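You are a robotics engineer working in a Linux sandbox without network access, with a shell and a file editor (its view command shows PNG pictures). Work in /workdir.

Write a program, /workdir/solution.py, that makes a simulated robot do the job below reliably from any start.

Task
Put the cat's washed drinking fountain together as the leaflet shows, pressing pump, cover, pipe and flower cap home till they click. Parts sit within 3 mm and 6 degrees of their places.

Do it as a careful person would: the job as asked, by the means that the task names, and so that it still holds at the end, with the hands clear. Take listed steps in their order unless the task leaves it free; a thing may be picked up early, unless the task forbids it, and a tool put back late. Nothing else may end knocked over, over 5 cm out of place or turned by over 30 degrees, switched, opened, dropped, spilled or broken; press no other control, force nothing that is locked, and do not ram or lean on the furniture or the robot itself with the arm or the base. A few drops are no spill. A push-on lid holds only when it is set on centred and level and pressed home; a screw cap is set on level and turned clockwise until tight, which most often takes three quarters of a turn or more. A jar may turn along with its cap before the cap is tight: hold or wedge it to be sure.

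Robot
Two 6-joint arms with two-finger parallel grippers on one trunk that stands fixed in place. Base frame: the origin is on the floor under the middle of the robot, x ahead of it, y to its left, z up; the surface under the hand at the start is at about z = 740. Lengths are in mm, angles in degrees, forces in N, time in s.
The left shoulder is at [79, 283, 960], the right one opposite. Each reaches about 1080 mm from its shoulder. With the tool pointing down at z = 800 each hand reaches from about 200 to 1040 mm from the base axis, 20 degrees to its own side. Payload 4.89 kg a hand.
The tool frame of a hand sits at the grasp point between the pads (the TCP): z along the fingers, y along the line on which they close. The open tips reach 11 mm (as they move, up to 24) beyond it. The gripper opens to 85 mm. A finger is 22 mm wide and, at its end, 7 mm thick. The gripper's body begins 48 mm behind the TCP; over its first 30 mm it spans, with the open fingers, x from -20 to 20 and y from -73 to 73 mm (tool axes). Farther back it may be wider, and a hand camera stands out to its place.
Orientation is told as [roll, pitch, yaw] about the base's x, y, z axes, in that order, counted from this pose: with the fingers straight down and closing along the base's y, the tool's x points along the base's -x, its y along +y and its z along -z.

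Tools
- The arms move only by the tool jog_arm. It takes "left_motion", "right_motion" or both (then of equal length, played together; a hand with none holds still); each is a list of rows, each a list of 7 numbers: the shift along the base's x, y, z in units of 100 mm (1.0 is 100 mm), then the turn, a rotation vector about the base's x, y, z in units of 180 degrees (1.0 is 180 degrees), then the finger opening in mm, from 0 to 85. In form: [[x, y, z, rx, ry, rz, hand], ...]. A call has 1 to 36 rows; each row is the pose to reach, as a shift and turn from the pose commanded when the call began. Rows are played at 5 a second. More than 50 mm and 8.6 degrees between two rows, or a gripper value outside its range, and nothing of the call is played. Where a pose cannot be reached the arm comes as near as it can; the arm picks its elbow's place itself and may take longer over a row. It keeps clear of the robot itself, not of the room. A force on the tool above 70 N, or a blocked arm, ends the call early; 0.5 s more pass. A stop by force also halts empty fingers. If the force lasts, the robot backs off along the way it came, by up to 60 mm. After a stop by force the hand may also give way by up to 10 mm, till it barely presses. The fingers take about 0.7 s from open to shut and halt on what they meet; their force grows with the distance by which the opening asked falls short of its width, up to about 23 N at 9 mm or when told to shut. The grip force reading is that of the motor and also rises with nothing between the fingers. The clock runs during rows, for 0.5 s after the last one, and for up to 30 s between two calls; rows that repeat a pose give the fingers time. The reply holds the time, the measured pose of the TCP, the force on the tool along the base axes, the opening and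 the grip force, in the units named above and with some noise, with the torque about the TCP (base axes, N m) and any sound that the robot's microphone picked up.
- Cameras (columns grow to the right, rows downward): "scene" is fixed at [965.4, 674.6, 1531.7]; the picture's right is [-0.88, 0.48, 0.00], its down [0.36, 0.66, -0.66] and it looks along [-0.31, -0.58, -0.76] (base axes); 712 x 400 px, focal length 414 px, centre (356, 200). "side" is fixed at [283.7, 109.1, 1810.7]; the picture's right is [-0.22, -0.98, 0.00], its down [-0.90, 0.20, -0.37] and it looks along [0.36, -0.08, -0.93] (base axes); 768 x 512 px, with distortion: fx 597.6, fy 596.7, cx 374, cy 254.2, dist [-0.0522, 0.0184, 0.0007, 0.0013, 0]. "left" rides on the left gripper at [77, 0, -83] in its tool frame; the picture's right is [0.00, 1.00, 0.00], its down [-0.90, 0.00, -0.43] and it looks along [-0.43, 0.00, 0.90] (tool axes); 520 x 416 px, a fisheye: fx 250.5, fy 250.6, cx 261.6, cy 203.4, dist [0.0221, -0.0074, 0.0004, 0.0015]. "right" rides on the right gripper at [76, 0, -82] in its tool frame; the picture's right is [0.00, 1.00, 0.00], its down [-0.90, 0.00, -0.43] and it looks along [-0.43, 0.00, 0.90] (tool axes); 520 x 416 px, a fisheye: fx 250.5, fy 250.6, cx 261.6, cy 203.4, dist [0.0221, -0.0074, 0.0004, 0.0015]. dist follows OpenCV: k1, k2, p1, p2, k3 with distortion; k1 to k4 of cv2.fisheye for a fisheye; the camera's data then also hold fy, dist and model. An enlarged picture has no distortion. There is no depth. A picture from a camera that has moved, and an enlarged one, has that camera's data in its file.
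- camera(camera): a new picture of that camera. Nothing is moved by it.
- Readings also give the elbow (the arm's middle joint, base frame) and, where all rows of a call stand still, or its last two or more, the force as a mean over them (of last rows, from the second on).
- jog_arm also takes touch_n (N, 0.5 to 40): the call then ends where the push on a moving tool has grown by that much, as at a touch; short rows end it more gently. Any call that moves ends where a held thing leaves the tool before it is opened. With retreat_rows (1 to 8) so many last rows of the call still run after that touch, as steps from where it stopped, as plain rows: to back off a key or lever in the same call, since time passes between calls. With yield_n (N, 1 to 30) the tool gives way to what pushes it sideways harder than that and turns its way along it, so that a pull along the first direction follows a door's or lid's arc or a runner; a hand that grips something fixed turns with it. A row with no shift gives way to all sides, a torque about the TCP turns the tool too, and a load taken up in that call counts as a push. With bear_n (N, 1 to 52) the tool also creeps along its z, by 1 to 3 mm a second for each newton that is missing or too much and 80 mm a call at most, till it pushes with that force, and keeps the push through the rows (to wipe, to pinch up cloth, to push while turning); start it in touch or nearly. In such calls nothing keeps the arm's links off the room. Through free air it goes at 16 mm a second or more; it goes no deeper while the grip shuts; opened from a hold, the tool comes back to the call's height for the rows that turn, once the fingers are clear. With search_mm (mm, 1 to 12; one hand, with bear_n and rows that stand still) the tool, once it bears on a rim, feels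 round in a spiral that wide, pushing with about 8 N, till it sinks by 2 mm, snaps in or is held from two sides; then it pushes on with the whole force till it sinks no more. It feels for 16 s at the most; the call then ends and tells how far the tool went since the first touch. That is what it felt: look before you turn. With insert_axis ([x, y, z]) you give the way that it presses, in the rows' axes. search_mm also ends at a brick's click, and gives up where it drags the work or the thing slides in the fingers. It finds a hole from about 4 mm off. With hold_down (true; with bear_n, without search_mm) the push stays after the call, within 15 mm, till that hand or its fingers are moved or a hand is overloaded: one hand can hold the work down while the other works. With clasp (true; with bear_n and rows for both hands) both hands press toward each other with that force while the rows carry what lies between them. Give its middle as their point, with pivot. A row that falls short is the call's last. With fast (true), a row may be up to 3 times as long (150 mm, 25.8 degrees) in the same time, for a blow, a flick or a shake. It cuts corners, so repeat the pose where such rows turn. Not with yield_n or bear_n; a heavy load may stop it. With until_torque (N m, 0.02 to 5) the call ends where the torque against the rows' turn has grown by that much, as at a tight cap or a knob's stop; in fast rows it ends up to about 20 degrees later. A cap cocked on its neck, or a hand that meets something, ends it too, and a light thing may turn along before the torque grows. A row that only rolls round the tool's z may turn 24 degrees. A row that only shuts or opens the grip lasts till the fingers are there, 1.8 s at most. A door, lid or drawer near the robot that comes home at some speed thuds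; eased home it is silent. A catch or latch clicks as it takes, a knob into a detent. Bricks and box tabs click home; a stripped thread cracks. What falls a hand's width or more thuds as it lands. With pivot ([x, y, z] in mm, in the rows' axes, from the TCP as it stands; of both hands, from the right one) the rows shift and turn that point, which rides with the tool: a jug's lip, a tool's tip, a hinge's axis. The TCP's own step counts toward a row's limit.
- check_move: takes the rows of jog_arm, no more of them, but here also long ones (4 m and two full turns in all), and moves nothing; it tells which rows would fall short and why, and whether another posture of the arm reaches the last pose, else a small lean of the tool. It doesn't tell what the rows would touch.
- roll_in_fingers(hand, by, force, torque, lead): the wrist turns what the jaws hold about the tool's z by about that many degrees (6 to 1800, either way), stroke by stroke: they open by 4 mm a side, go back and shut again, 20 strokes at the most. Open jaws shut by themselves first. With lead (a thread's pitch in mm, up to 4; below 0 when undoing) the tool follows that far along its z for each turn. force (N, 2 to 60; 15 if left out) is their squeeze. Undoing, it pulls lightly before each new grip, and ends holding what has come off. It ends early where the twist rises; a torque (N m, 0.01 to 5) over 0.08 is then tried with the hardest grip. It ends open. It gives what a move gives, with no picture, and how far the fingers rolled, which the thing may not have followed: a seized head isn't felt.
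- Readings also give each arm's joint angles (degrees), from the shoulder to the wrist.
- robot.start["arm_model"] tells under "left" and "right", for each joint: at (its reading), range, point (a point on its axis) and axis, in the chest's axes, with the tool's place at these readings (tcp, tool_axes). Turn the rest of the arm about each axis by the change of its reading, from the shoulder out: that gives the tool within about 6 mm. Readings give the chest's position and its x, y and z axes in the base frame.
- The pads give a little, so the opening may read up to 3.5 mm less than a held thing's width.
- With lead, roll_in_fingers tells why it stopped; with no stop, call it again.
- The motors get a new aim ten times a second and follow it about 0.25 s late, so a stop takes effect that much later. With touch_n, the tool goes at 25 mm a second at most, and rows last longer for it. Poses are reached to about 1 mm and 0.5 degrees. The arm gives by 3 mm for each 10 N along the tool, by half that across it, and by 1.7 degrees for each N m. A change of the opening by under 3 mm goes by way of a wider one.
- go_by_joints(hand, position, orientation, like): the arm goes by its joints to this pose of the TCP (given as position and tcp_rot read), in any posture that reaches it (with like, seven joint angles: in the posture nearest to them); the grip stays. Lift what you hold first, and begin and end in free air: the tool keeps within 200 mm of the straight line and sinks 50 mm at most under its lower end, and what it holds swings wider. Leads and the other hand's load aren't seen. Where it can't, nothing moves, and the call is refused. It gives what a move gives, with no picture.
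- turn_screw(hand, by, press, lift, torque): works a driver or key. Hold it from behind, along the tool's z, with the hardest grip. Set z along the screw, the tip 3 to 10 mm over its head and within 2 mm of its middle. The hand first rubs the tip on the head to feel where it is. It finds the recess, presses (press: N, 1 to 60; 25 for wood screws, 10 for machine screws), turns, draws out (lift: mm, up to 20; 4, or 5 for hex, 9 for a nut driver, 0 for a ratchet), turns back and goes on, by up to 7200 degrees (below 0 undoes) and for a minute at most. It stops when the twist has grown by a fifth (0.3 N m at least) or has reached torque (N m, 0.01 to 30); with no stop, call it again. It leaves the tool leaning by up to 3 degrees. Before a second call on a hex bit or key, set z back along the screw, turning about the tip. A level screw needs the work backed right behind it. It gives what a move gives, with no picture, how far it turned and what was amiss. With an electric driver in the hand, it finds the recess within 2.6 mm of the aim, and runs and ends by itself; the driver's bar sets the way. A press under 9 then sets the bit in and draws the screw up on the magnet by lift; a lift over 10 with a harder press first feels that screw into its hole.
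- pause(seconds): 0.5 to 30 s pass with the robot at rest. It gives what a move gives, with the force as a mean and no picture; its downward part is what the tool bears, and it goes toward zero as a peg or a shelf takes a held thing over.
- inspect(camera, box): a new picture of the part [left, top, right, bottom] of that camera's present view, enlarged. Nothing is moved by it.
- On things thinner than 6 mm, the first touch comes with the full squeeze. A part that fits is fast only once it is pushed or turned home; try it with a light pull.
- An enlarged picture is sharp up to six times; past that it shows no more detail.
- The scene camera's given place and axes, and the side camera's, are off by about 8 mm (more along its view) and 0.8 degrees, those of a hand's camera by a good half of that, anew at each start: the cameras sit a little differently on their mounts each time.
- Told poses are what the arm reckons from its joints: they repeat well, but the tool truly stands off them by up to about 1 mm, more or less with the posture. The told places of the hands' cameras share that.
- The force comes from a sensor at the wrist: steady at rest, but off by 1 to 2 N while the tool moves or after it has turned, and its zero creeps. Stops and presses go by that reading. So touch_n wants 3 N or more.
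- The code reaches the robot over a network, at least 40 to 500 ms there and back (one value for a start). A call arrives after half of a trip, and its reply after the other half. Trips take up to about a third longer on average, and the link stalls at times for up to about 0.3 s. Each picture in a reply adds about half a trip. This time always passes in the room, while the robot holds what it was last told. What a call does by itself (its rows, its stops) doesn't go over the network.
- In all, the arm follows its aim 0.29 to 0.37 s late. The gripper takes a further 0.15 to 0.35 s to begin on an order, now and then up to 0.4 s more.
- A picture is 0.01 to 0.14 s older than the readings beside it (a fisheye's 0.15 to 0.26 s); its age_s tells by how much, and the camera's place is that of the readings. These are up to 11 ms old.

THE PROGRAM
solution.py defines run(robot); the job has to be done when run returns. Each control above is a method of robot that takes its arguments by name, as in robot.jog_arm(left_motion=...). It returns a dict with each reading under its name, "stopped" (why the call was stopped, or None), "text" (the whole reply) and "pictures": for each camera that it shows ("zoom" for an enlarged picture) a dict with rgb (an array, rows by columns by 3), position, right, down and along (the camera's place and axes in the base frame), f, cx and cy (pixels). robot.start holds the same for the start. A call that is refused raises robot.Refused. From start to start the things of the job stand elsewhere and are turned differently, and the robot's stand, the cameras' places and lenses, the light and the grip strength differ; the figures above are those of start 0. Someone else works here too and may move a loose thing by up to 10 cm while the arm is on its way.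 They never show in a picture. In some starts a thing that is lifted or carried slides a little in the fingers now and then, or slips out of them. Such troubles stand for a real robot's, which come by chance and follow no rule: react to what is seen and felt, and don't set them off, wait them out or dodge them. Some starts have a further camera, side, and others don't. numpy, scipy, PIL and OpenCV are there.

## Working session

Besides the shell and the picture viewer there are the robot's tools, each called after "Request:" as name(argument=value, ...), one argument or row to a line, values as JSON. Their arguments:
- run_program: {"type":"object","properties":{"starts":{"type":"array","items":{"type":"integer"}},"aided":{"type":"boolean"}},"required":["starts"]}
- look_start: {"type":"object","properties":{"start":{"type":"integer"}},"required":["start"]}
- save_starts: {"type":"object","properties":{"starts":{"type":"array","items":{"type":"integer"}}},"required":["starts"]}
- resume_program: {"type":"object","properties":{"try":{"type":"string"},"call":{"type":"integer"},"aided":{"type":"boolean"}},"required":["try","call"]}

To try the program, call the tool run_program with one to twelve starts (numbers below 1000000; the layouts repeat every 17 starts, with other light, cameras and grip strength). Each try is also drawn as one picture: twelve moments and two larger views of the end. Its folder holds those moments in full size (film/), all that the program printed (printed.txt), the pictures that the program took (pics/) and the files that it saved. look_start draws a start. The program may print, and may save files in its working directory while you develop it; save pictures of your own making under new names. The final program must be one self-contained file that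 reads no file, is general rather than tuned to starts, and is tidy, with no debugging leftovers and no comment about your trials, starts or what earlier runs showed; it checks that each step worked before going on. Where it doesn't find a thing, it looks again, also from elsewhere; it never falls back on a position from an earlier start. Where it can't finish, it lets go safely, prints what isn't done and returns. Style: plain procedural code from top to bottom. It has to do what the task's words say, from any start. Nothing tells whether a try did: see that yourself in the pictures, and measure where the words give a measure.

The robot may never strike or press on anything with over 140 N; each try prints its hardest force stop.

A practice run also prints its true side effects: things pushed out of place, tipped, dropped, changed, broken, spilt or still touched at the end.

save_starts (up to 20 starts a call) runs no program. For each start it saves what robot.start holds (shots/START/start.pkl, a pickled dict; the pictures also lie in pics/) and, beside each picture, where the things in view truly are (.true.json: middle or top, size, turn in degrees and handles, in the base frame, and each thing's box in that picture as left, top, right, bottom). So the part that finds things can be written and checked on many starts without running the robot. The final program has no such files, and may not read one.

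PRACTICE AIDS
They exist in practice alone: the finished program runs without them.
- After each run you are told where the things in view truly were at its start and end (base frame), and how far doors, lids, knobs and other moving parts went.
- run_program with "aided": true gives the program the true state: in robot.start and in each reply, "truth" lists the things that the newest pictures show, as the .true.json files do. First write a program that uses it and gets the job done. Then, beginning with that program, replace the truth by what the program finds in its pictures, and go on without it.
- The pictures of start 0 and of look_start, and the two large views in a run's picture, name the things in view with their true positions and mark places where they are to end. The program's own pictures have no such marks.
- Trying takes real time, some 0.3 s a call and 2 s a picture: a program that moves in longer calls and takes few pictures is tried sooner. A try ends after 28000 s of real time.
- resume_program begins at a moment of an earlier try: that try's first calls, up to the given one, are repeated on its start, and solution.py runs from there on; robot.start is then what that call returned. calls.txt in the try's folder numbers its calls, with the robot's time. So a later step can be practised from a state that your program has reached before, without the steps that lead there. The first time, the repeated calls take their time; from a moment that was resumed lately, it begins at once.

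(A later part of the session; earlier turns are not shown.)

Request:
run_program(
  starts=[124,125,126,127,128,129,130,131,132,133,134,135],
)

```text
start 124: the program ran to its end; ended at 1115 s after 586 calls; force stops 0; side effects: none; picture: runs/055_start124/film.png
truly, at the start (base frame, mm): pump impeller middle [672.0, 105.0, 753.0], turned -154.0 degrees; foam sleeve middle [635.0, 18.0, 767.0], turned -52.0 degrees; filter tray middle [835.0, -12.0, 761.0], turned 53.0 degrees; carbon filter pod middle [904.0, 221.0, 758.0], turned -160.0 degrees; carbon filter pod middle [965.0, 78.0, 759.0], turned -53.0 degrees; carbon filter pod middle [344.0, -325.0, 759.0], turned -24.0 degrees; fountain lid middle [607.0, -332.0, 765.0], turned 132.0 degrees; leaf collar middle [1010.0, 174.0, 747.0], turned 93.0 degrees; petal ring middle [474.0, -430.0, 759.0], turned 51.0 degrees; pump motor middle [576.0, -64.0, 765.0], turned -112.0 degrees; pump cover middle [489.0, -66.0, 753.0], turned 66.0 degrees; riser pipe middle [433.0, -225.0, 794.0], turned -135.0 degrees; flower cap middle [527.0, -190.0, 760.0], turned -8.0 degrees; cat fountain leaflet middle [895.0, -369.0, 873.0], turned -127.0 degrees; fountain bowl middle [719.0, -161.0, 788.0], turned -135.0 degrees; fountain parts board middle [682.0, -124.0, 754.0], turned -135.0 degrees
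truly, at the end (base frame, mm): pump impeller middle [719.0, -160.0, 779.0], turned -163.0 degrees; foam sleeve middle [719.0, -159.0, 777.0], turned -67.0 degrees; filter tray middle [719.0, -159.0, 813.0], turned 105.0 degrees; carbon filter pod middle [731.0, -114.0, 814.0], turned 114.0 degrees; carbon filter pod middle [752.0, -192.0, 814.0], turned -111.0 degrees; carbon filter pod middle [675.0, -172.0, 814.0], turned -26.0 degrees; fountain lid middle [720.0, -160.0, 831.0], turned 150.0 degrees; leaf collar middle [716.0, -152.0, 851.0], turned 105.0 degrees; petal ring middle [719.0, -160.0, 865.0], turned 45.0 degrees; pump motor middle [719.0, -160.0, 771.0], turned -113.0 degrees; pump cover middle [719.0, -160.0, 794.0], turned 65.0 degrees; riser pipe middle [719.0, -160.0, 838.0], turned -135.0 degrees; flower cap middle [719.0, -161.0, 881.0], turned -25.0 degrees
The fountain is put together.

start 125: the program ran to its end; ended at 963 s after 606 calls; force stops 0; side effects: none; picture: runs/055_start125/film.png
truly, at the start (base frame, mm): pump impeller middle [557.0, 50.0, 753.0], turned 78.0 degrees; foam sleeve middle [409.0, -95.0, 765.0], turned -115.0 degrees; filter tray middle [825.0, 16.0, 761.0], turned -135.0 degrees; carbon filter pod middle [970.0, 201.0, 747.0], turned 58.0 degrees; carbon filter pod middle [601.0, 103.0, 755.0], turned 63.0 degrees; carbon filter pod middle [308.0, -291.0, 759.0], turned 119.0 degrees; fountain lid middle [543.0, -256.0, 765.0], turned -129.0 degrees; leaf collar middle [736.0, 122.0, 759.0], turned 47.0 degrees; petal ring middle [427.0, -369.0, 759.0], turned -65.0 degrees; pump motor middle [576.0, -44.0, 765.0], turned -114.0 degrees; pump cover middle [503.0, -68.0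, 765.0], turned -180.0 degrees; riser pipe middle [398.0, -189.0, 794.0], turned -135.0 degrees; flower cap middle [781.0, 216.0, 760.0], turned 106.0 degrees; cat fountain leaflet middle [851.0, -335.0, 873.0], turned -139.0 degrees; fountain bowl middle [684.0, -125.0, 788.0], turned -135.0 degrees; fountain parts board middle [647.0, -89.0, 754.0], turned -135.0 degrees
truly, at the end (base frame, mm): pump impeller middle [684.0, -125.0, 779.0], turned 73.0 degrees; foam sleeve middle [684.0, -125.0, 777.0], turned -98.0 degrees; filter tray middle [684.0, -125.0, 813.0], turned -135.0 degrees; carbon filter pod middle [716.0, -158.0, 814.0], turned 30.0 degrees; carbon filter pod middle [639.0, -138.0, 814.0], turned 63.0 degrees; carbon filter pod middle [696.0, -81.0, 814.0], turned 148.0 degrees; fountain lid middle [685.0, -125.0, 831.0], turned -120.0 degrees; leaf collar middle [691.0, -127.0, 851.0], turned -15.0 degrees; petal ring middle [684.0, -125.0, 865.0], turned -75.0 degrees; pump motor middle [684.0, -125.0, 771.0], turned -114.0 degrees; pump cover middle [684.0, -125.0, 794.0], turned -180.0 degrees; riser pipe middle [684.0, -125.0, 838.0], turned -120.0 degrees; flower cap middle [684.0, -126.0, 881.0], turned 75.0 degrees
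Setback: the tray isn't where it was
The fountain is put together.

start 126: the program ran to its end; ended at 1207 s after 628 calls; force stops 0; side effects: none; picture: runs/055_start126/film.png
truly, at the start (base frame, mm): pump impeller middle [603.0, 36.0, 749.0], turned 65.0 degrees; foam sleeve middle [481.0, -115.0, 767.0], turned 159.0 degrees; filter tray middle [790.0, -90.0, 761.0], turned -135.0 degrees; carbon filter pod middle [689.0, -1.0, 759.0], turned -163.0 degrees; carbon filter pod middle [585.0, -76.0, 759.0], turned 152.0 degrees; carbon filter pod middle [332.0, -405.0, 759.0], turned -159.0 degrees; fountain lid middle [506.0, -378.0, 765.0], turned -135.0 degrees; leaf collar middle [912.0, 4.0, 759.0], turned -75.0 degrees; petal ring middle [404.0, -510.0, 759.0], turned 34.0 degrees; pump motor middle [841.0, 85.0, 765.0], turned -117.0 degrees; pump cover middle [231.0, -323.0, 753.0], turned -60.0 degrees; riser pipe middle [362.0, -295.0, 794.0], turned -135.0 degrees; flower cap middle [548.0, -155.0, 760.0], turned 142.0 degrees; cat fountain leaflet middle [817.0, -451.0, 873.0], turned -134.0 degrees; fountain bowl middle [648.0, -231.0, 788.0], turned -135.0 degrees; fountain parts board middle [612.0, -195.0, 754.0], turned -135.0 degrees
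truly, at the end (base frame, mm): pump impeller middle [648.0, -231.0, 779.0], turned 12.0 degrees; foam sleeve middle [649.0, -231.0, 777.0], turned 144.0 degrees; filter tray middle [649.0, -230.0, 813.0], turned -135.0 degrees; carbon filter pod middle [681.0, -264.0, 814.0], turned 161.0 degrees; carbon filter pod middle [605.0, -242.0, 814.0], turned 138.0 degrees; carbon filter pod middle [661.0, -186.0, 814.0], turned -115.0 degrees; fountain lid middle [649.0, -231.0, 831.0], turned -120.0 degrees; leaf collar middle [642.0, -236.0, 851.0], turned -135.0 degrees; petal ring middle [648.0, -231.0, 865.0], turned 45.0 degrees; pump motor middle [648.0, -231.0, 771.0], turned -147.0 degrees; pump cover middle [648.0, -231.0, 794.0], turned -33.0 degrees; riser pipe middle [648.0, -231.0, 838.0], turned -135.0 degrees; flower cap middle [648.0, -231.0, 881.0], turned 127.0 degrees
The fountain is put together.

start 127: the program ran to its end; ended at 1081 s after 574 calls; force stops 0; side effects: none; picture: runs/055_start127/film.png
truly, at the start (base frame, mm): pump impeller middle [494.0, 17.0, 753.0], turned 149.0 degrees; foam sleeve middle [452.0, -392.0, 767.0], turned -10.0 degrees; filter tray middle [923.0, 52.0, 761.0], turned -42.0 degrees; carbon filter pod middle [846.0, 233.0, 759.0], turned -68.0 degrees; carbon filter pod middle [748.0, 161.0, 759.0], turned -135.0 degrees; carbon filter pod middle [317.0, -214.0, 759.0], turned -17.0 degrees; fountain lid middle [541.0, -272.0, 765.0], turned -135.0 degrees; leaf collar middle [959.0, 212.0, 751.0], turned 124.0 degrees; petal ring middle [454.0, -123.0, 759.0], turned 170.0 degrees; pump motor middle [701.0, 88.0, 765.0], turned -1.0 degrees; pump cover middle [514.0, -73.0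, 765.0], turned -135.0 degrees; riser pipe middle [398.0, -189.0, 794.0], turned -135.0 degrees; flower cap middle [814.0, 166.0, 760.0], turned -39.0 degrees; fountain bowl middle [684.0, -125.0, 788.0], turned -135.0 degrees; fountain parts board middle [647.0, -89.0, 754.0], turned -135.0 degrees; cat fountain leaflet middle [838.0, -351.0, 873.0], turned -147.0 degrees
truly, at the end (base frame, mm): pump impeller middle [685.0, -125.0, 779.0], turned 150.0 degrees; foam sleeve middle [684.0, -125.0, 777.0], turned 19.0 degrees; filter tray middle [684.0, -125.0, 813.0], turned -15.0 degrees; carbon filter pod middle [697.0, -81.0, 814.0], turned -113.0 degrees; carbon filter pod middle [640.0, -137.0, 814.0], turned -135.0 degrees; carbon filter pod middle [717.0, -158.0, 814.0], turned 28.0 degrees; fountain lid middle [685.0, -126.0, 831.0], turned -120.0 degrees; leaf collar middle [681.0, -117.0, 851.0], turned 105.0 degrees; petal ring middle [684.0, -125.0, 865.0], turned 165.0 degrees; pump motor middle [684.0, -125.0, 771.0], turned -16.0 degrees; pump cover middle [684.0, -125.0, 794.0], turned -135.0 degrees; riser pipe middle [684.0, -125.0, 838.0], turned -135.0 degrees; flower cap middle [684.0, -126.0, 881.0], turned -84.0 degrees
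The fountain is put together.

start 128: the program ran to its end; ended at 1101 s after 643 calls; force stops 0; side effects: none; picture: runs/055_start128/film.png
truly, at the start (base frame, mm): pump impeller middle [928.0, 183.0, 765.0], turned -169.0 degrees; foam sleeve middle [491.0, -96.0, 767.0], turned -135.0 degrees; filter tray middle [817.0, 107.0, 761.0], turned -47.0 degrees; carbon filter pod middle [731.0, 206.0, 759.0], turned 34.0 degrees; carbon filter pod middle [1030.0, 198.0, 747.0], turned -176.0 degrees; carbon filter pod middle [327.0, -177.0, 756.0], turned -129.0 degrees; fountain lid middle [576.0, -237.0, 765.0], turned -135.0 degrees; leaf collar middle [896.0, 335.0, 747.0], turned -56.0 degrees; petal ring middle [433.0, -340.0, 759.0], turned -29.0 degrees; pump motor middle [589.0, 61.0, 765.0], turned 25.0 degrees; pump cover middle [388.0, -203.0, 765.0], turned -29.0 degrees; riser pipe middle [433.0, -154.0, 794.0], turned -135.0 degrees; flower cap middle [627.0, -6.0, 760.0], turned -108.0 degrees; cat fountain leaflet middle [817.0, -304.0, 873.0], turned -136.0 degrees; fountain bowl middle [719.0, -90.0, 788.0], turned -135.0 degrees; fountain parts board middle [682.0, -53.0, 754.0], turned -135.0 degrees
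truly, at the end (base frame, mm): pump impeller middle [719.0, -90.0, 779.0], turned 150.0 degrees; foam sleeve middle [719.0, -90.0, 777.0], turned -135.0 degrees; filter tray middle [719.0, -90.0, 813.0], turned -15.0 degrees; carbon filter pod middle [675.0, -102.0, 814.0], turned 34.0 degrees; carbon filter pod middle [751.0, -123.0, 814.0], turned 139.0 degrees; carbon filter pod middle [732.0, -45.0, 814.0], turned -36.0 degrees; fountain lid middle [720.0, -90.0, 831.0], turned -120.0 degrees; leaf collar middle [713.0, -96.0, 851.0], turned -134.0 degrees; petal ring middle [719.0, -90.0, 865.0], turned -15.0 degrees; pump motor middle [719.0, -90.0, 771.0], turned 26.0 degrees; pump cover middle [719.0, -90.0, 794.0], turned 17.0 degrees; riser pipe middle [719.0, -90.0, 838.0], turned -120.0 degrees; flower cap middle [719.0, -90.0, 881.0], turned -126.0 degrees
Setback: the impeller isn't where it was
The fountain is put together.

start 129: the program ran to its end; ended at 938 s after 616 calls; force stops 0; side effects: none; picture: runs/055_start129/film.png
truly, at the start (base frame, mm): pump impeller middle [777.0, 273.0, 753.0], turned 45.0 degrees; foam sleeve middle [428.0, -145.0, 767.0], turned -49.0 degrees; filter tray middle [843.0, 38.0, 761.0], turned 125.0 degrees; carbon filter pod middle [805.0, 187.0, 759.0], turned 32.0 degrees; carbon filter pod middle [712.0, 160.0, 759.0], turned -168.0 degrees; carbon filter pod middle [337.0, -267.0, 759.0], turned 133.0 degrees; fountain lid middle [541.0, -272.0, 765.0], turned -135.0 degrees; leaf collar middle [947.0, 181.0, 757.0], turned -34.0 degrees; petal ring middle [392.0, -332.0, 759.0], turned -135.0 degrees; pump motor middle [649.0, 119.0, 765.0], turned 142.0 degrees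; pump cover middle [529.0, -105.0, 765.0], turned 106.0 degrees; riser pipe middle [398.0, -189.0, 794.0], turned -135.0 degrees; flower cap middle [735.0, 238.0, 748.0], turned 15.0 degrees; fountain bowl middle [684.0, -125.0, 788.0], turned -135.0 degrees; cat fountain leaflet middle [842.0, -377.0, 873.0], turned -151.0 degrees; fountain parts board middle [647.0, -89.0, 754.0], turned -135.0 degrees
truly, at the end (base frame, mm): pump impeller middle [684.0, -125.0, 779.0], turned 15.0 degrees; foam sleeve middle [685.0, -125.0, 777.0], turned -33.0 degrees; filter tray middle [685.0, -125.0, 813.0], turned 105.0 degrees; carbon filter pod middle [641.0, -136.0, 814.0], turned 33.0 degrees; carbon filter pod middle [697.0, -80.0, 814.0], turned 118.0 degrees; carbon filter pod middle [718.0, -157.0, 814.0], turned 177.0 degrees; fountain lid middle [685.0, -125.0, 831.0], turned -120.0 degrees; leaf collar middle [691.0, -127.0, 851.0], turned -15.0 degrees; petal ring middle [684.0, -125.0, 865.0], turned -75.0 degrees; pump motor middle [684.0, -125.0, 771.0], turned 127.0 degrees; pump cover middle [684.0, -125.0, 794.0], turned 106.0 degrees; riser pipe middle [684.0, -125.0, 838.0], turned -120.0 degrees; flower cap middle [684.0, -125.0, 881.0], turned 28.0 degrees
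Setback: the collar isn't in its place
The fountain is put together.

start 130: the program ran to its end; ended at 917 s after 586 calls; force stops 0; side effects: none; picture: runs/055_start130/film.png
truly, at the start (base frame, mm): pump impeller middle [724.0, 247.0, 765.0], turned 155.0 degrees; foam sleeve middle [472.0, -288.0, 767.0], turned -135.0 degrees; filter tray middle [920.0, 128.0, 761.0], turned 42.0 degrees; carbon filter pod middle [607.0, 181.0, 755.0], turned 38.0 degrees; carbon filter pod middle [796.0, 345.0, 759.0], turned 115.0 degrees; carbon filter pod middle [599.0, 44.0, 759.0], turned 139.0 degrees; fountain lid middle [576.0, -166.0, 765.0], turned -135.0 degrees; leaf collar middle [1017.0, 238.0, 759.0], turned 109.0 degrees; petal ring middle [399.0, -192.0, 759.0], turned -19.0 degrees; pump motor middle [840.0, 409.0, 761.0], turned 142.0 degrees; pump cover middle [539.0, 6.0, 765.0], turned 30.0 degrees; riser pipe middle [433.0, -83.0, 794.0], turned -135.0 degrees; flower cap middle [496.0, 78.0, 748.0], turned 156.0 degrees; fountain bowl middle [719.0, -19.0, 788.0], turned -135.0 degrees; fountain parts board middle [682.0, 18.0, 754.0], turned -135.0 degrees; cat fountain leaflet middle [940.0, -215.0, 873.0], turned -153.0 degrees
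truly, at the end (base frame, mm): pump impeller middle [718.0, -19.0, 779.0], turned 137.0 degrees; foam sleeve middle [719.0, -19.0, 777.0], turned -105.0 degrees; filter tray middle [719.0, -19.0, 813.0], turned -15.0 degrees; carbon filter pod middle [732.0, 26.0, 814.0], turned -37.0 degrees; carbon filter pod middle [752.0, -51.0, 814.0], turned 86.0 degrees; carbon filter pod middle [675.0, -31.0, 814.0], turned 140.0 degrees; fountain lid middle [719.0, -19.0, 831.0], turned -120.0 degrees; leaf collar middle [717.0, -12.0, 851.0], turned 106.0 degrees; petal ring middle [719.0, -19.0, 865.0], turned -13.0 degrees; pump motor middle [719.0, -19.0, 771.0], turned 106.0 degrees; pump cover middle [719.0, -19.0, 794.0], turned 30.0 degrees; riser pipe middle [719.0, -19.0, 838.0], turned -120.0 degrees; flower cap middle [719.0, -19.0, 881.0], turned 159.0 degrees
The fountain is put together.

start 131: the program ran to its end; ended at 1026 s after 595 calls; force stops 0; side effects: none; picture: runs/055_start131/film.png
truly, at the start (base frame, mm): pump impeller middle [590.0, -30.0, 753.0], turned 172.0 degrees; foam sleeve middle [459.0, -216.0, 767.0], turned 159.0 degrees; filter tray middle [861.0, -90.0, 761.0], turned -135.0 degrees; carbon filter pod middle [965.0, 136.0, 747.0], turned 46.0 degrees; carbon filter pod middle [745.0, 94.0, 758.0], turned 79.0 degrees; carbon filter pod middle [339.0, -368.0, 759.0], turned -121.0 degrees; fountain lid middle [576.0, -378.0, 765.0], turned -135.0 degrees; leaf collar middle [883.0, 115.0, 759.0], turned 51.0 degrees; petal ring middle [469.0, -468.0, 759.0], turned -43.0 degrees; pump motor middle [704.0, 35.0, 765.0], turned -12.0 degrees; pump cover middle [646.0, -86.0, 765.0], turned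 91.0 degrees; riser pipe middle [433.0, -295.0, 794.0], turned -135.0 degrees; flower cap middle [589.0, -105.0, 760.0], turned 48.0 degrees; fountain bowl middle [719.0, -231.0, 788.0], turned -135.0 degrees; fountain parts board middle [682.0, -195.0, 754.0], turned -135.0 degrees; cat fountain leaflet middle [987.0, -370.0, 873.0], turned -151.0 degrees
truly, at the end (base frame, mm): pump impeller middle [719.0, -232.0, 779.0], turned 148.0 degrees; foam sleeve middle [719.0, -232.0, 777.0], turned 143.0 degrees; filter tray middle [720.0, -231.0, 813.0], turned -135.0 degrees; carbon filter pod middle [732.0, -187.0, 814.0], turned -29.0 degrees; carbon filter pod middle [753.0, -264.0, 814.0], turned 56.0 degrees; carbon filter pod middle [676.0, -243.0, 814.0], turned -92.0 degrees; fountain lid middle [720.0, -232.0, 831.0], turned -120.0 degrees; leaf collar middle [726.0, -234.0, 851.0], turned -15.0 degrees; petal ring middle [719.0, -231.0, 865.0], turned -15.0 degrees; pump motor middle [719.0, -231.0, 771.0], turned -42.0 degrees; pump cover middle [719.0, -231.0, 794.0], turned 77.0 degrees; riser pipe middle [719.0, -231.0, 838.0], turned -135.0 degrees; flower cap middle [719.0, -232.0, 881.0], turned 33.0 degrees
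The fountain is put together.

start 132: the program ran to its end; ended at 1039 s after 580 calls; force stops 0; side effects: none; picture: runs/055_start132/film.png
truly, at the start (base frame, mm): pump impeller middle [596.0, -94.0, 765.0], turned -46.0 degrees; foam sleeve middle [479.0, -189.0, 767.0], turned -154.0 degrees; filter tray middle [849.0, -26.0, 761.0], turned 48.0 degrees; carbon filter pod middle [996.0, 51.0, 759.0], turned -146.0 degrees; carbon filter pod middle [709.0, 25.0, 759.0], turned 72.0 degrees; carbon filter pod middle [363.0, -256.0, 759.0], turned 5.0 degrees; fountain lid middle [576.0, -308.0, 765.0], turned -135.0 degrees; leaf collar middle [862.0, 279.0, 754.0], turned 97.0 degrees; petal ring middle [423.0, -401.0, 759.0], turned -177.0 degrees; pump motor middle [915.0, 133.0, 765.0], turned -29.0 degrees; pump cover middle [591.0, 30.0, 759.0], turned -159.0 degrees; riser pipe middle [433.0, -225.0, 794.0], turned -135.0 degrees; flower cap middle [652.0, 78.0, 754.0], turned -56.0 degrees; fountain bowl middle [719.0, -161.0, 788.0], turned -135.0 degrees; fountain parts board middle [682.0, -124.0, 754.0], turned -135.0 degrees; cat fountain leaflet middle [880.0, -390.0, 873.0], turned -125.0 degrees
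truly, at the end (base frame, mm): pump impeller middle [719.0, -161.0, 779.0], turned -43.0 degrees; foam sleeve middle [719.0, -162.0, 777.0], turned -122.0 degrees; filter tray middle [720.0, -161.0, 813.0], turned -15.0 degrees; carbon filter pod middle [752.0, -193.0, 814.0], turned 139.0 degrees; carbon filter pod middle [675.0, -173.0, 814.0], turned 57.0 degrees; carbon filter pod middle [731.0, -117.0, 814.0], turned 19.0 degrees; fountain lid middle [720.0, -161.0, 831.0], turned -120.0 degrees; leaf collar middle [718.0, -153.0, 851.0], turned 101.0 degrees; petal ring middle [719.0, -161.0, 865.0], turned -135.0 degrees; pump motor middle [719.0, -161.0, 771.0], turned -44.0 degrees; pump cover middle [719.0, -161.0, 794.0], turned 36.0 degrees; riser pipe middle [719.0, -161.0, 838.0], turned -120.0 degrees; flower cap middle [719.0, -161.0, 881.0], turned -36.0 degrees
The fountain is put together.

start 133: the program ran to its end; ended at 903 s after 594 calls; force stops 0; side effects: none; picture: runs/055_start133/film.png
truly, at the start (base frame, mm): pump impeller middle [735.0, 142.0, 765.0], turned 62.0 degrees; foam sleeve middle [504.0, -121.0, 767.0], turned 49.0 degrees; filter tray middle [825.0, -55.0, 761.0], turned -135.0 degrees; carbon filter pod middle [899.0, 182.0, 747.0], turned -48.0 degrees; carbon filter pod middle [695.0, 46.0, 759.0], turned 41.0 degrees; carbon filter pod middle [270.0, -328.0, 759.0], turned 178.0 degrees; fountain lid middle [541.0, -343.0, 765.0], turned -135.0 degrees; leaf collar middle [936.0, 50.0, 759.0], turned -141.0 degrees; petal ring middle [382.0, -431.0, 759.0], turned 178.0 degrees; pump motor middle [759.0, 203.0, 758.0], turned -83.0 degrees; pump cover middle [559.0, -10.0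, 761.0], turned 26.0 degrees; riser pipe middle [398.0, -260.0, 794.0], turned -135.0 degrees; flower cap middle [600.0, 42.0, 748.0], turned -58.0 degrees; fountain bowl middle [684.0, -196.0, 788.0], turned -135.0 degrees; fountain parts board middle [647.0, -159.0, 754.0], turned -135.0 degrees; cat fountain leaflet middle [922.0, -347.0, 873.0], turned -123.0 degrees
truly, at the end (base frame, mm): pump impeller middle [683.0, -196.0, 779.0], turned 47.0 degrees; foam sleeve middle [684.0, -196.0, 777.0], turned 48.0 degrees; filter tray middle [684.0, -196.0, 813.0], turned -135.0 degrees; carbon filter pod middle [695.0, -152.0, 814.0], turned -168.0 degrees; carbon filter pod middle [640.0, -208.0, 814.0], turned 24.0 degrees; carbon filter pod middle [716.0, -228.0, 814.0], turned 149.0 degrees; fountain lid middle [684.0, -195.0, 831.0], turned -120.0 degrees; leaf collar middle [678.0, -201.0, 851.0], turned -135.0 degrees; petal ring middle [683.0, -196.0, 865.0], turned -135.0 degrees; pump motor middle [683.0, -196.0, 771.0], turned -111.0 degrees; pump cover middle [683.0, -196.0, 794.0], turned -107.0 degrees; riser pipe middle [683.0, -196.0, 838.0], turned -119.0 degrees; flower cap middle [684.0, -195.0, 881.0], turned -32.0 degrees
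The fountain is put together.

start 134: the program ran to its end; ended at 1024 s after 594 calls; force stops 0; side effects: none; picture: runs/055_start134/film.png
truly, at the start (base frame, mm): pump impeller middle [542.0, 85.0, 765.0], turned -172.0 degrees; foam sleeve middle [395.0, -76.0, 767.0], turned 27.0 degrees; filter tray middle [805.0, 39.0, 761.0], turned -143.0 degrees; carbon filter pod middle [845.0, 324.0, 747.0], turned -100.0 degrees; carbon filter pod middle [471.0, 52.0, 754.0], turned 131.0 degrees; carbon filter pod middle [250.0, -231.0, 759.0], turned 53.0 degrees; fountain lid middle [506.0, -237.0, 765.0], turned -135.0 degrees; leaf collar middle [781.0, 242.0, 759.0], turned 150.0 degrees; petal ring middle [400.0, -371.0, 759.0], turned 178.0 degrees; pump motor middle [694.0, 123.0, 765.0], turned -135.0 degrees; pump cover middle [501.0, -18.0, 765.0], turned -138.0 degrees; riser pipe middle [362.0, -154.0, 794.0], turned -135.0 degrees; flower cap middle [592.0, 66.0, 760.0], turned 26.0 degrees; fountain bowl middle [648.0, -90.0, 788.0], turned -135.0 degrees; fountain parts board middle [612.0, -53.0, 754.0], turned -135.0 degrees; cat fountain leaflet middle [885.0, -184.0, 873.0], turned -135.0 degrees
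truly, at the end (base frame, mm): pump impeller middle [648.0, -89.0, 779.0], turned 163.0 degrees; foam sleeve middle [649.0, -89.0, 777.0], turned 13.0 degrees; filter tray middle [648.0, -91.0, 813.0], turned -135.0 degrees; carbon filter pod middle [681.0, -123.0, 814.0], turned -131.0 degrees; carbon filter pod middle [604.0, -102.0, 814.0], turned 145.0 degrees; carbon filter pod middle [660.0, -46.0, 814.0], turned 91.0 degrees; fountain lid middle [649.0, -90.0, 831.0], turned -120.0 degrees; leaf collar middle [647.0, -82.0, 851.0], turned 104.0 degrees; petal ring middle [648.0, -90.0, 865.0], turned -135.0 degrees; pump motor middle [648.0, -90.0, 771.0], turned -149.0 degrees; pump cover middle [648.0, -90.0, 794.0], turned -153.0 degrees; riser pipe middle [648.0, -90.0, 838.0], turned -135.0 degrees; flower cap middle [649.0, -90.0, 881.0], turned 40.0 degrees
The fountain is put together.

start 135: the program ran to its end; ended at 946 s after 625 calls; force stops 0; side effects: none; picture: runs/055_start135/film.png
truly, at the start (base frame, mm): pump impeller middle [471.0, -106.0, 753.0], turned 155.0 degrees; foam sleeve middle [576.0, -101.0, 767.0], turned 106.0 degrees; filter tray middle [942.0, -28.0, 761.0], turned -45.0 degrees; carbon filter pod middle [1006.0, 131.0, 755.0], turned 129.0 degrees; carbon filter pod middle [816.0, 28.0, 759.0], turned 5.0 degrees; carbon filter pod middle [348.0, -280.0, 759.0], turned -169.0 degrees; fountain lid middle [576.0, -308.0, 765.0], turned -135.0 degrees; leaf collar middle [953.0, 215.0, 751.0], turned 96.0 degrees; petal ring middle [428.0, -367.0, 759.0], turned -135.0 degrees; pump motor middle [749.0, 181.0, 760.0], turned 173.0 degrees; pump cover middle [684.0, 13.0, 765.0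], turned -144.0 degrees; riser pipe middle [433.0, -225.0, 794.0], turned -135.0 degrees; flower cap middle [628.0, -13.0, 760.0], turned -39.0 degrees; fountain bowl middle [719.0, -161.0, 788.0], turned -135.0 degrees; cat fountain leaflet middle [849.0, -379.0, 873.0], turned -127.0 degrees; fountain parts board middle [682.0, -124.0, 754.0], turned -135.0 degrees
truly, at the end (base frame, mm): pump impeller middle [718.0, -161.0, 779.0], turned 162.0 degrees; foam sleeve middle [718.0, -162.0, 777.0], turned 121.0 degrees; filter tray middle [719.0, -160.0, 813.0], turned -15.0 degrees; carbon filter pod middle [751.0, -193.0, 814.0], turned 85.0 degrees; carbon filter pod middle [730.0, -116.0, 814.0], turned -56.0 degrees; carbon filter pod middle [675.0, -172.0, 814.0], turned -154.0 degrees; fountain lid middle [720.0, -161.0, 831.0], turned -120.0 degrees; leaf collar middle [716.0, -153.0, 851.0], turned 105.0 degrees; petal ring middle [719.0, -161.0, 865.0], turned -135.0 degrees; pump motor middle [719.0, -161.0, 771.0], turned 141.0 degrees; pump cover middle [719.0, -161.0, 794.0], turned -159.0 degrees; riser pipe middle [719.0, -161.0, 838.0], turned -120.0 degrees; flower cap middle [719.0, -161.0, 881.0], turned -66.0 degrees
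Setback: the sleeve isn't where it was
The fountain is put together.
```

```bash
cd /workdir; python - <<'E'
import cv2,glob,numpy as np,os
ims=[]
for s in range(124,136):
    f=sorted(glob.glob(f'runs/055_start{s}/pics/*_zoom.png'),key=lambda f:int(os.path.basename(f).split('_')[0]))[-2]
    im=cv2.resize(cv2.imread(f),(300,300),interpolation=cv2.INTER_AREA); cv2.putText(im,str(s),(4,22),0,0.7,(0,0,255),2); ims.append(im)
cv2.imwrite('v/a.png',np.vstack([np.hstack(ims[i:i+4]) for i in range(0,12,4)]))
F=sorted(glob.glob('runs/055_start129/pics/*_zoom.png'),key=lambda f:int(os.path.basename(f).split('_')[0]))[-32:-8]
ims=[]
for f in F:
    im=cv2.resize(cv2.imread(f),(250,250),interpolation=cv2.INTER_AREA); cv2.putText(im,os.path.basename(f)[:4],(4,22),0,0.6,(0,0,255),2); ims.append(im)
cv2.imwrite('v/b.png',np.vstack([np.hstack(ims[i:i+6]) for i in range(0,24,6)]))
E
```

```text
(no output)
```

View /workdir/v/a.png

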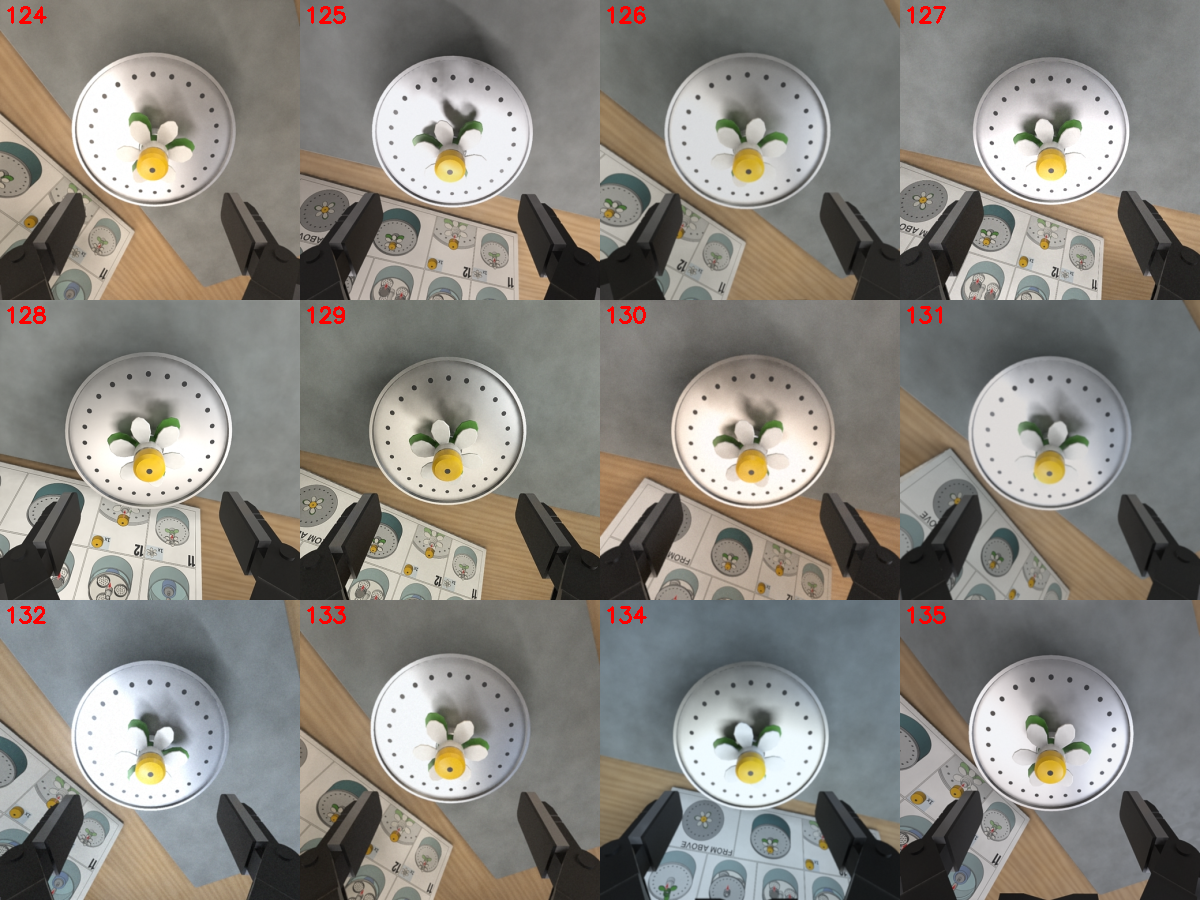

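View /workdir/v/b.png

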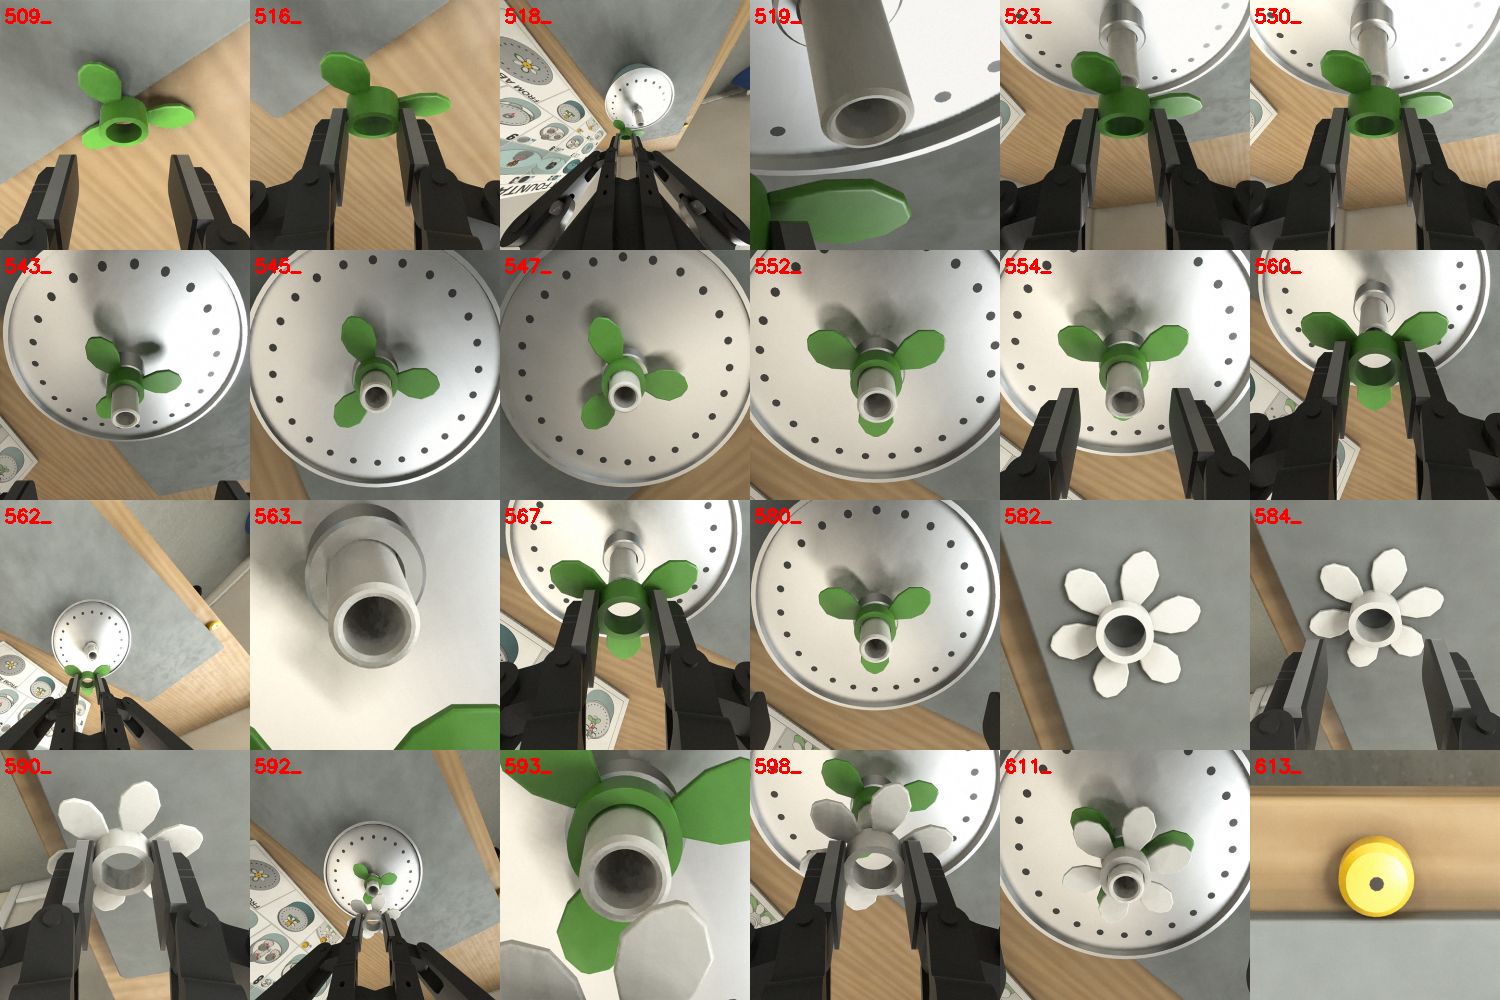

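View /workdir/runs/055_start129/film.png

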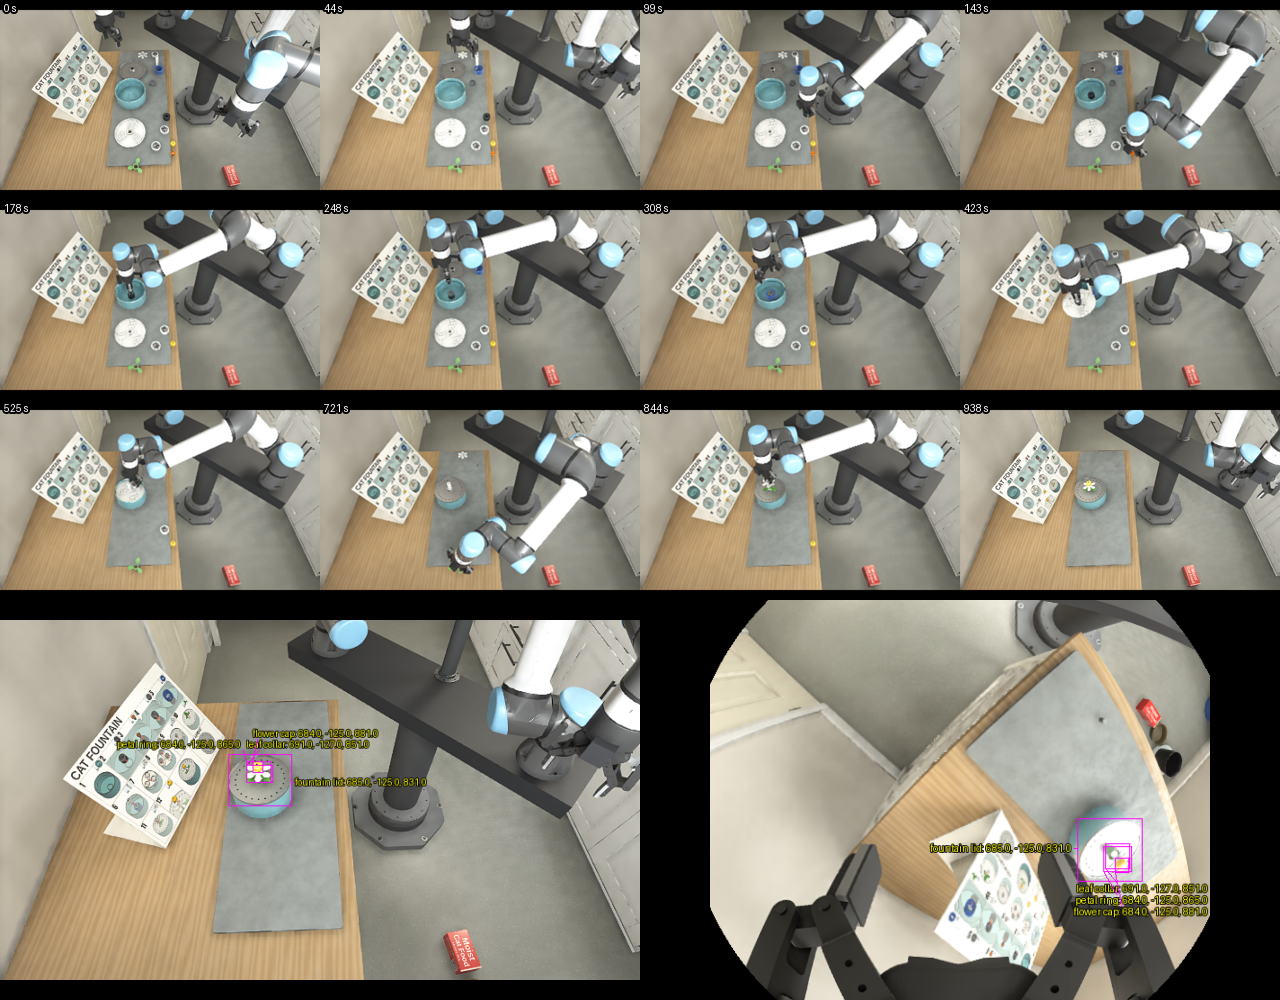

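```bash
cd /workdir; cmp solution.py final_v8.py && echo same; grep -n "#" solution.py | grep -v -- "-----"; grep -n -i -E "trial|start [0-9]|earlier|run [0-9]|debug|truth|aided" solution.py; grep -n "print(" solution.py
```

```text
same
795:CELL = 1.0  # The arm moves on a grid this fine.
1067:# Width where it is held; heights over its foot of the fingertips and of the top of the wall that they hold.
1661:# The part that it goes onto, and heights of its foot over the board: where the two meet, where it is
1662:# let go and where it is home. Motor and cover are pushed till they click. A side force of little over
1663:# 1 N on the top of the pipe pops the cover off, so the last parts are let go early and slide home.
1753:        # A press makes the arm give way outward, which shows as a side force of its own.
869:            print("Setback: a joint popped open")
1893:            print("Setback:", trouble)
1903:        print("The hands couldn't be taken clear:", trouble)
1904:    print("Not done: " + ", ".join(still_to_do(job)) if still_to_do(job) else "The fountain is put together.")
```

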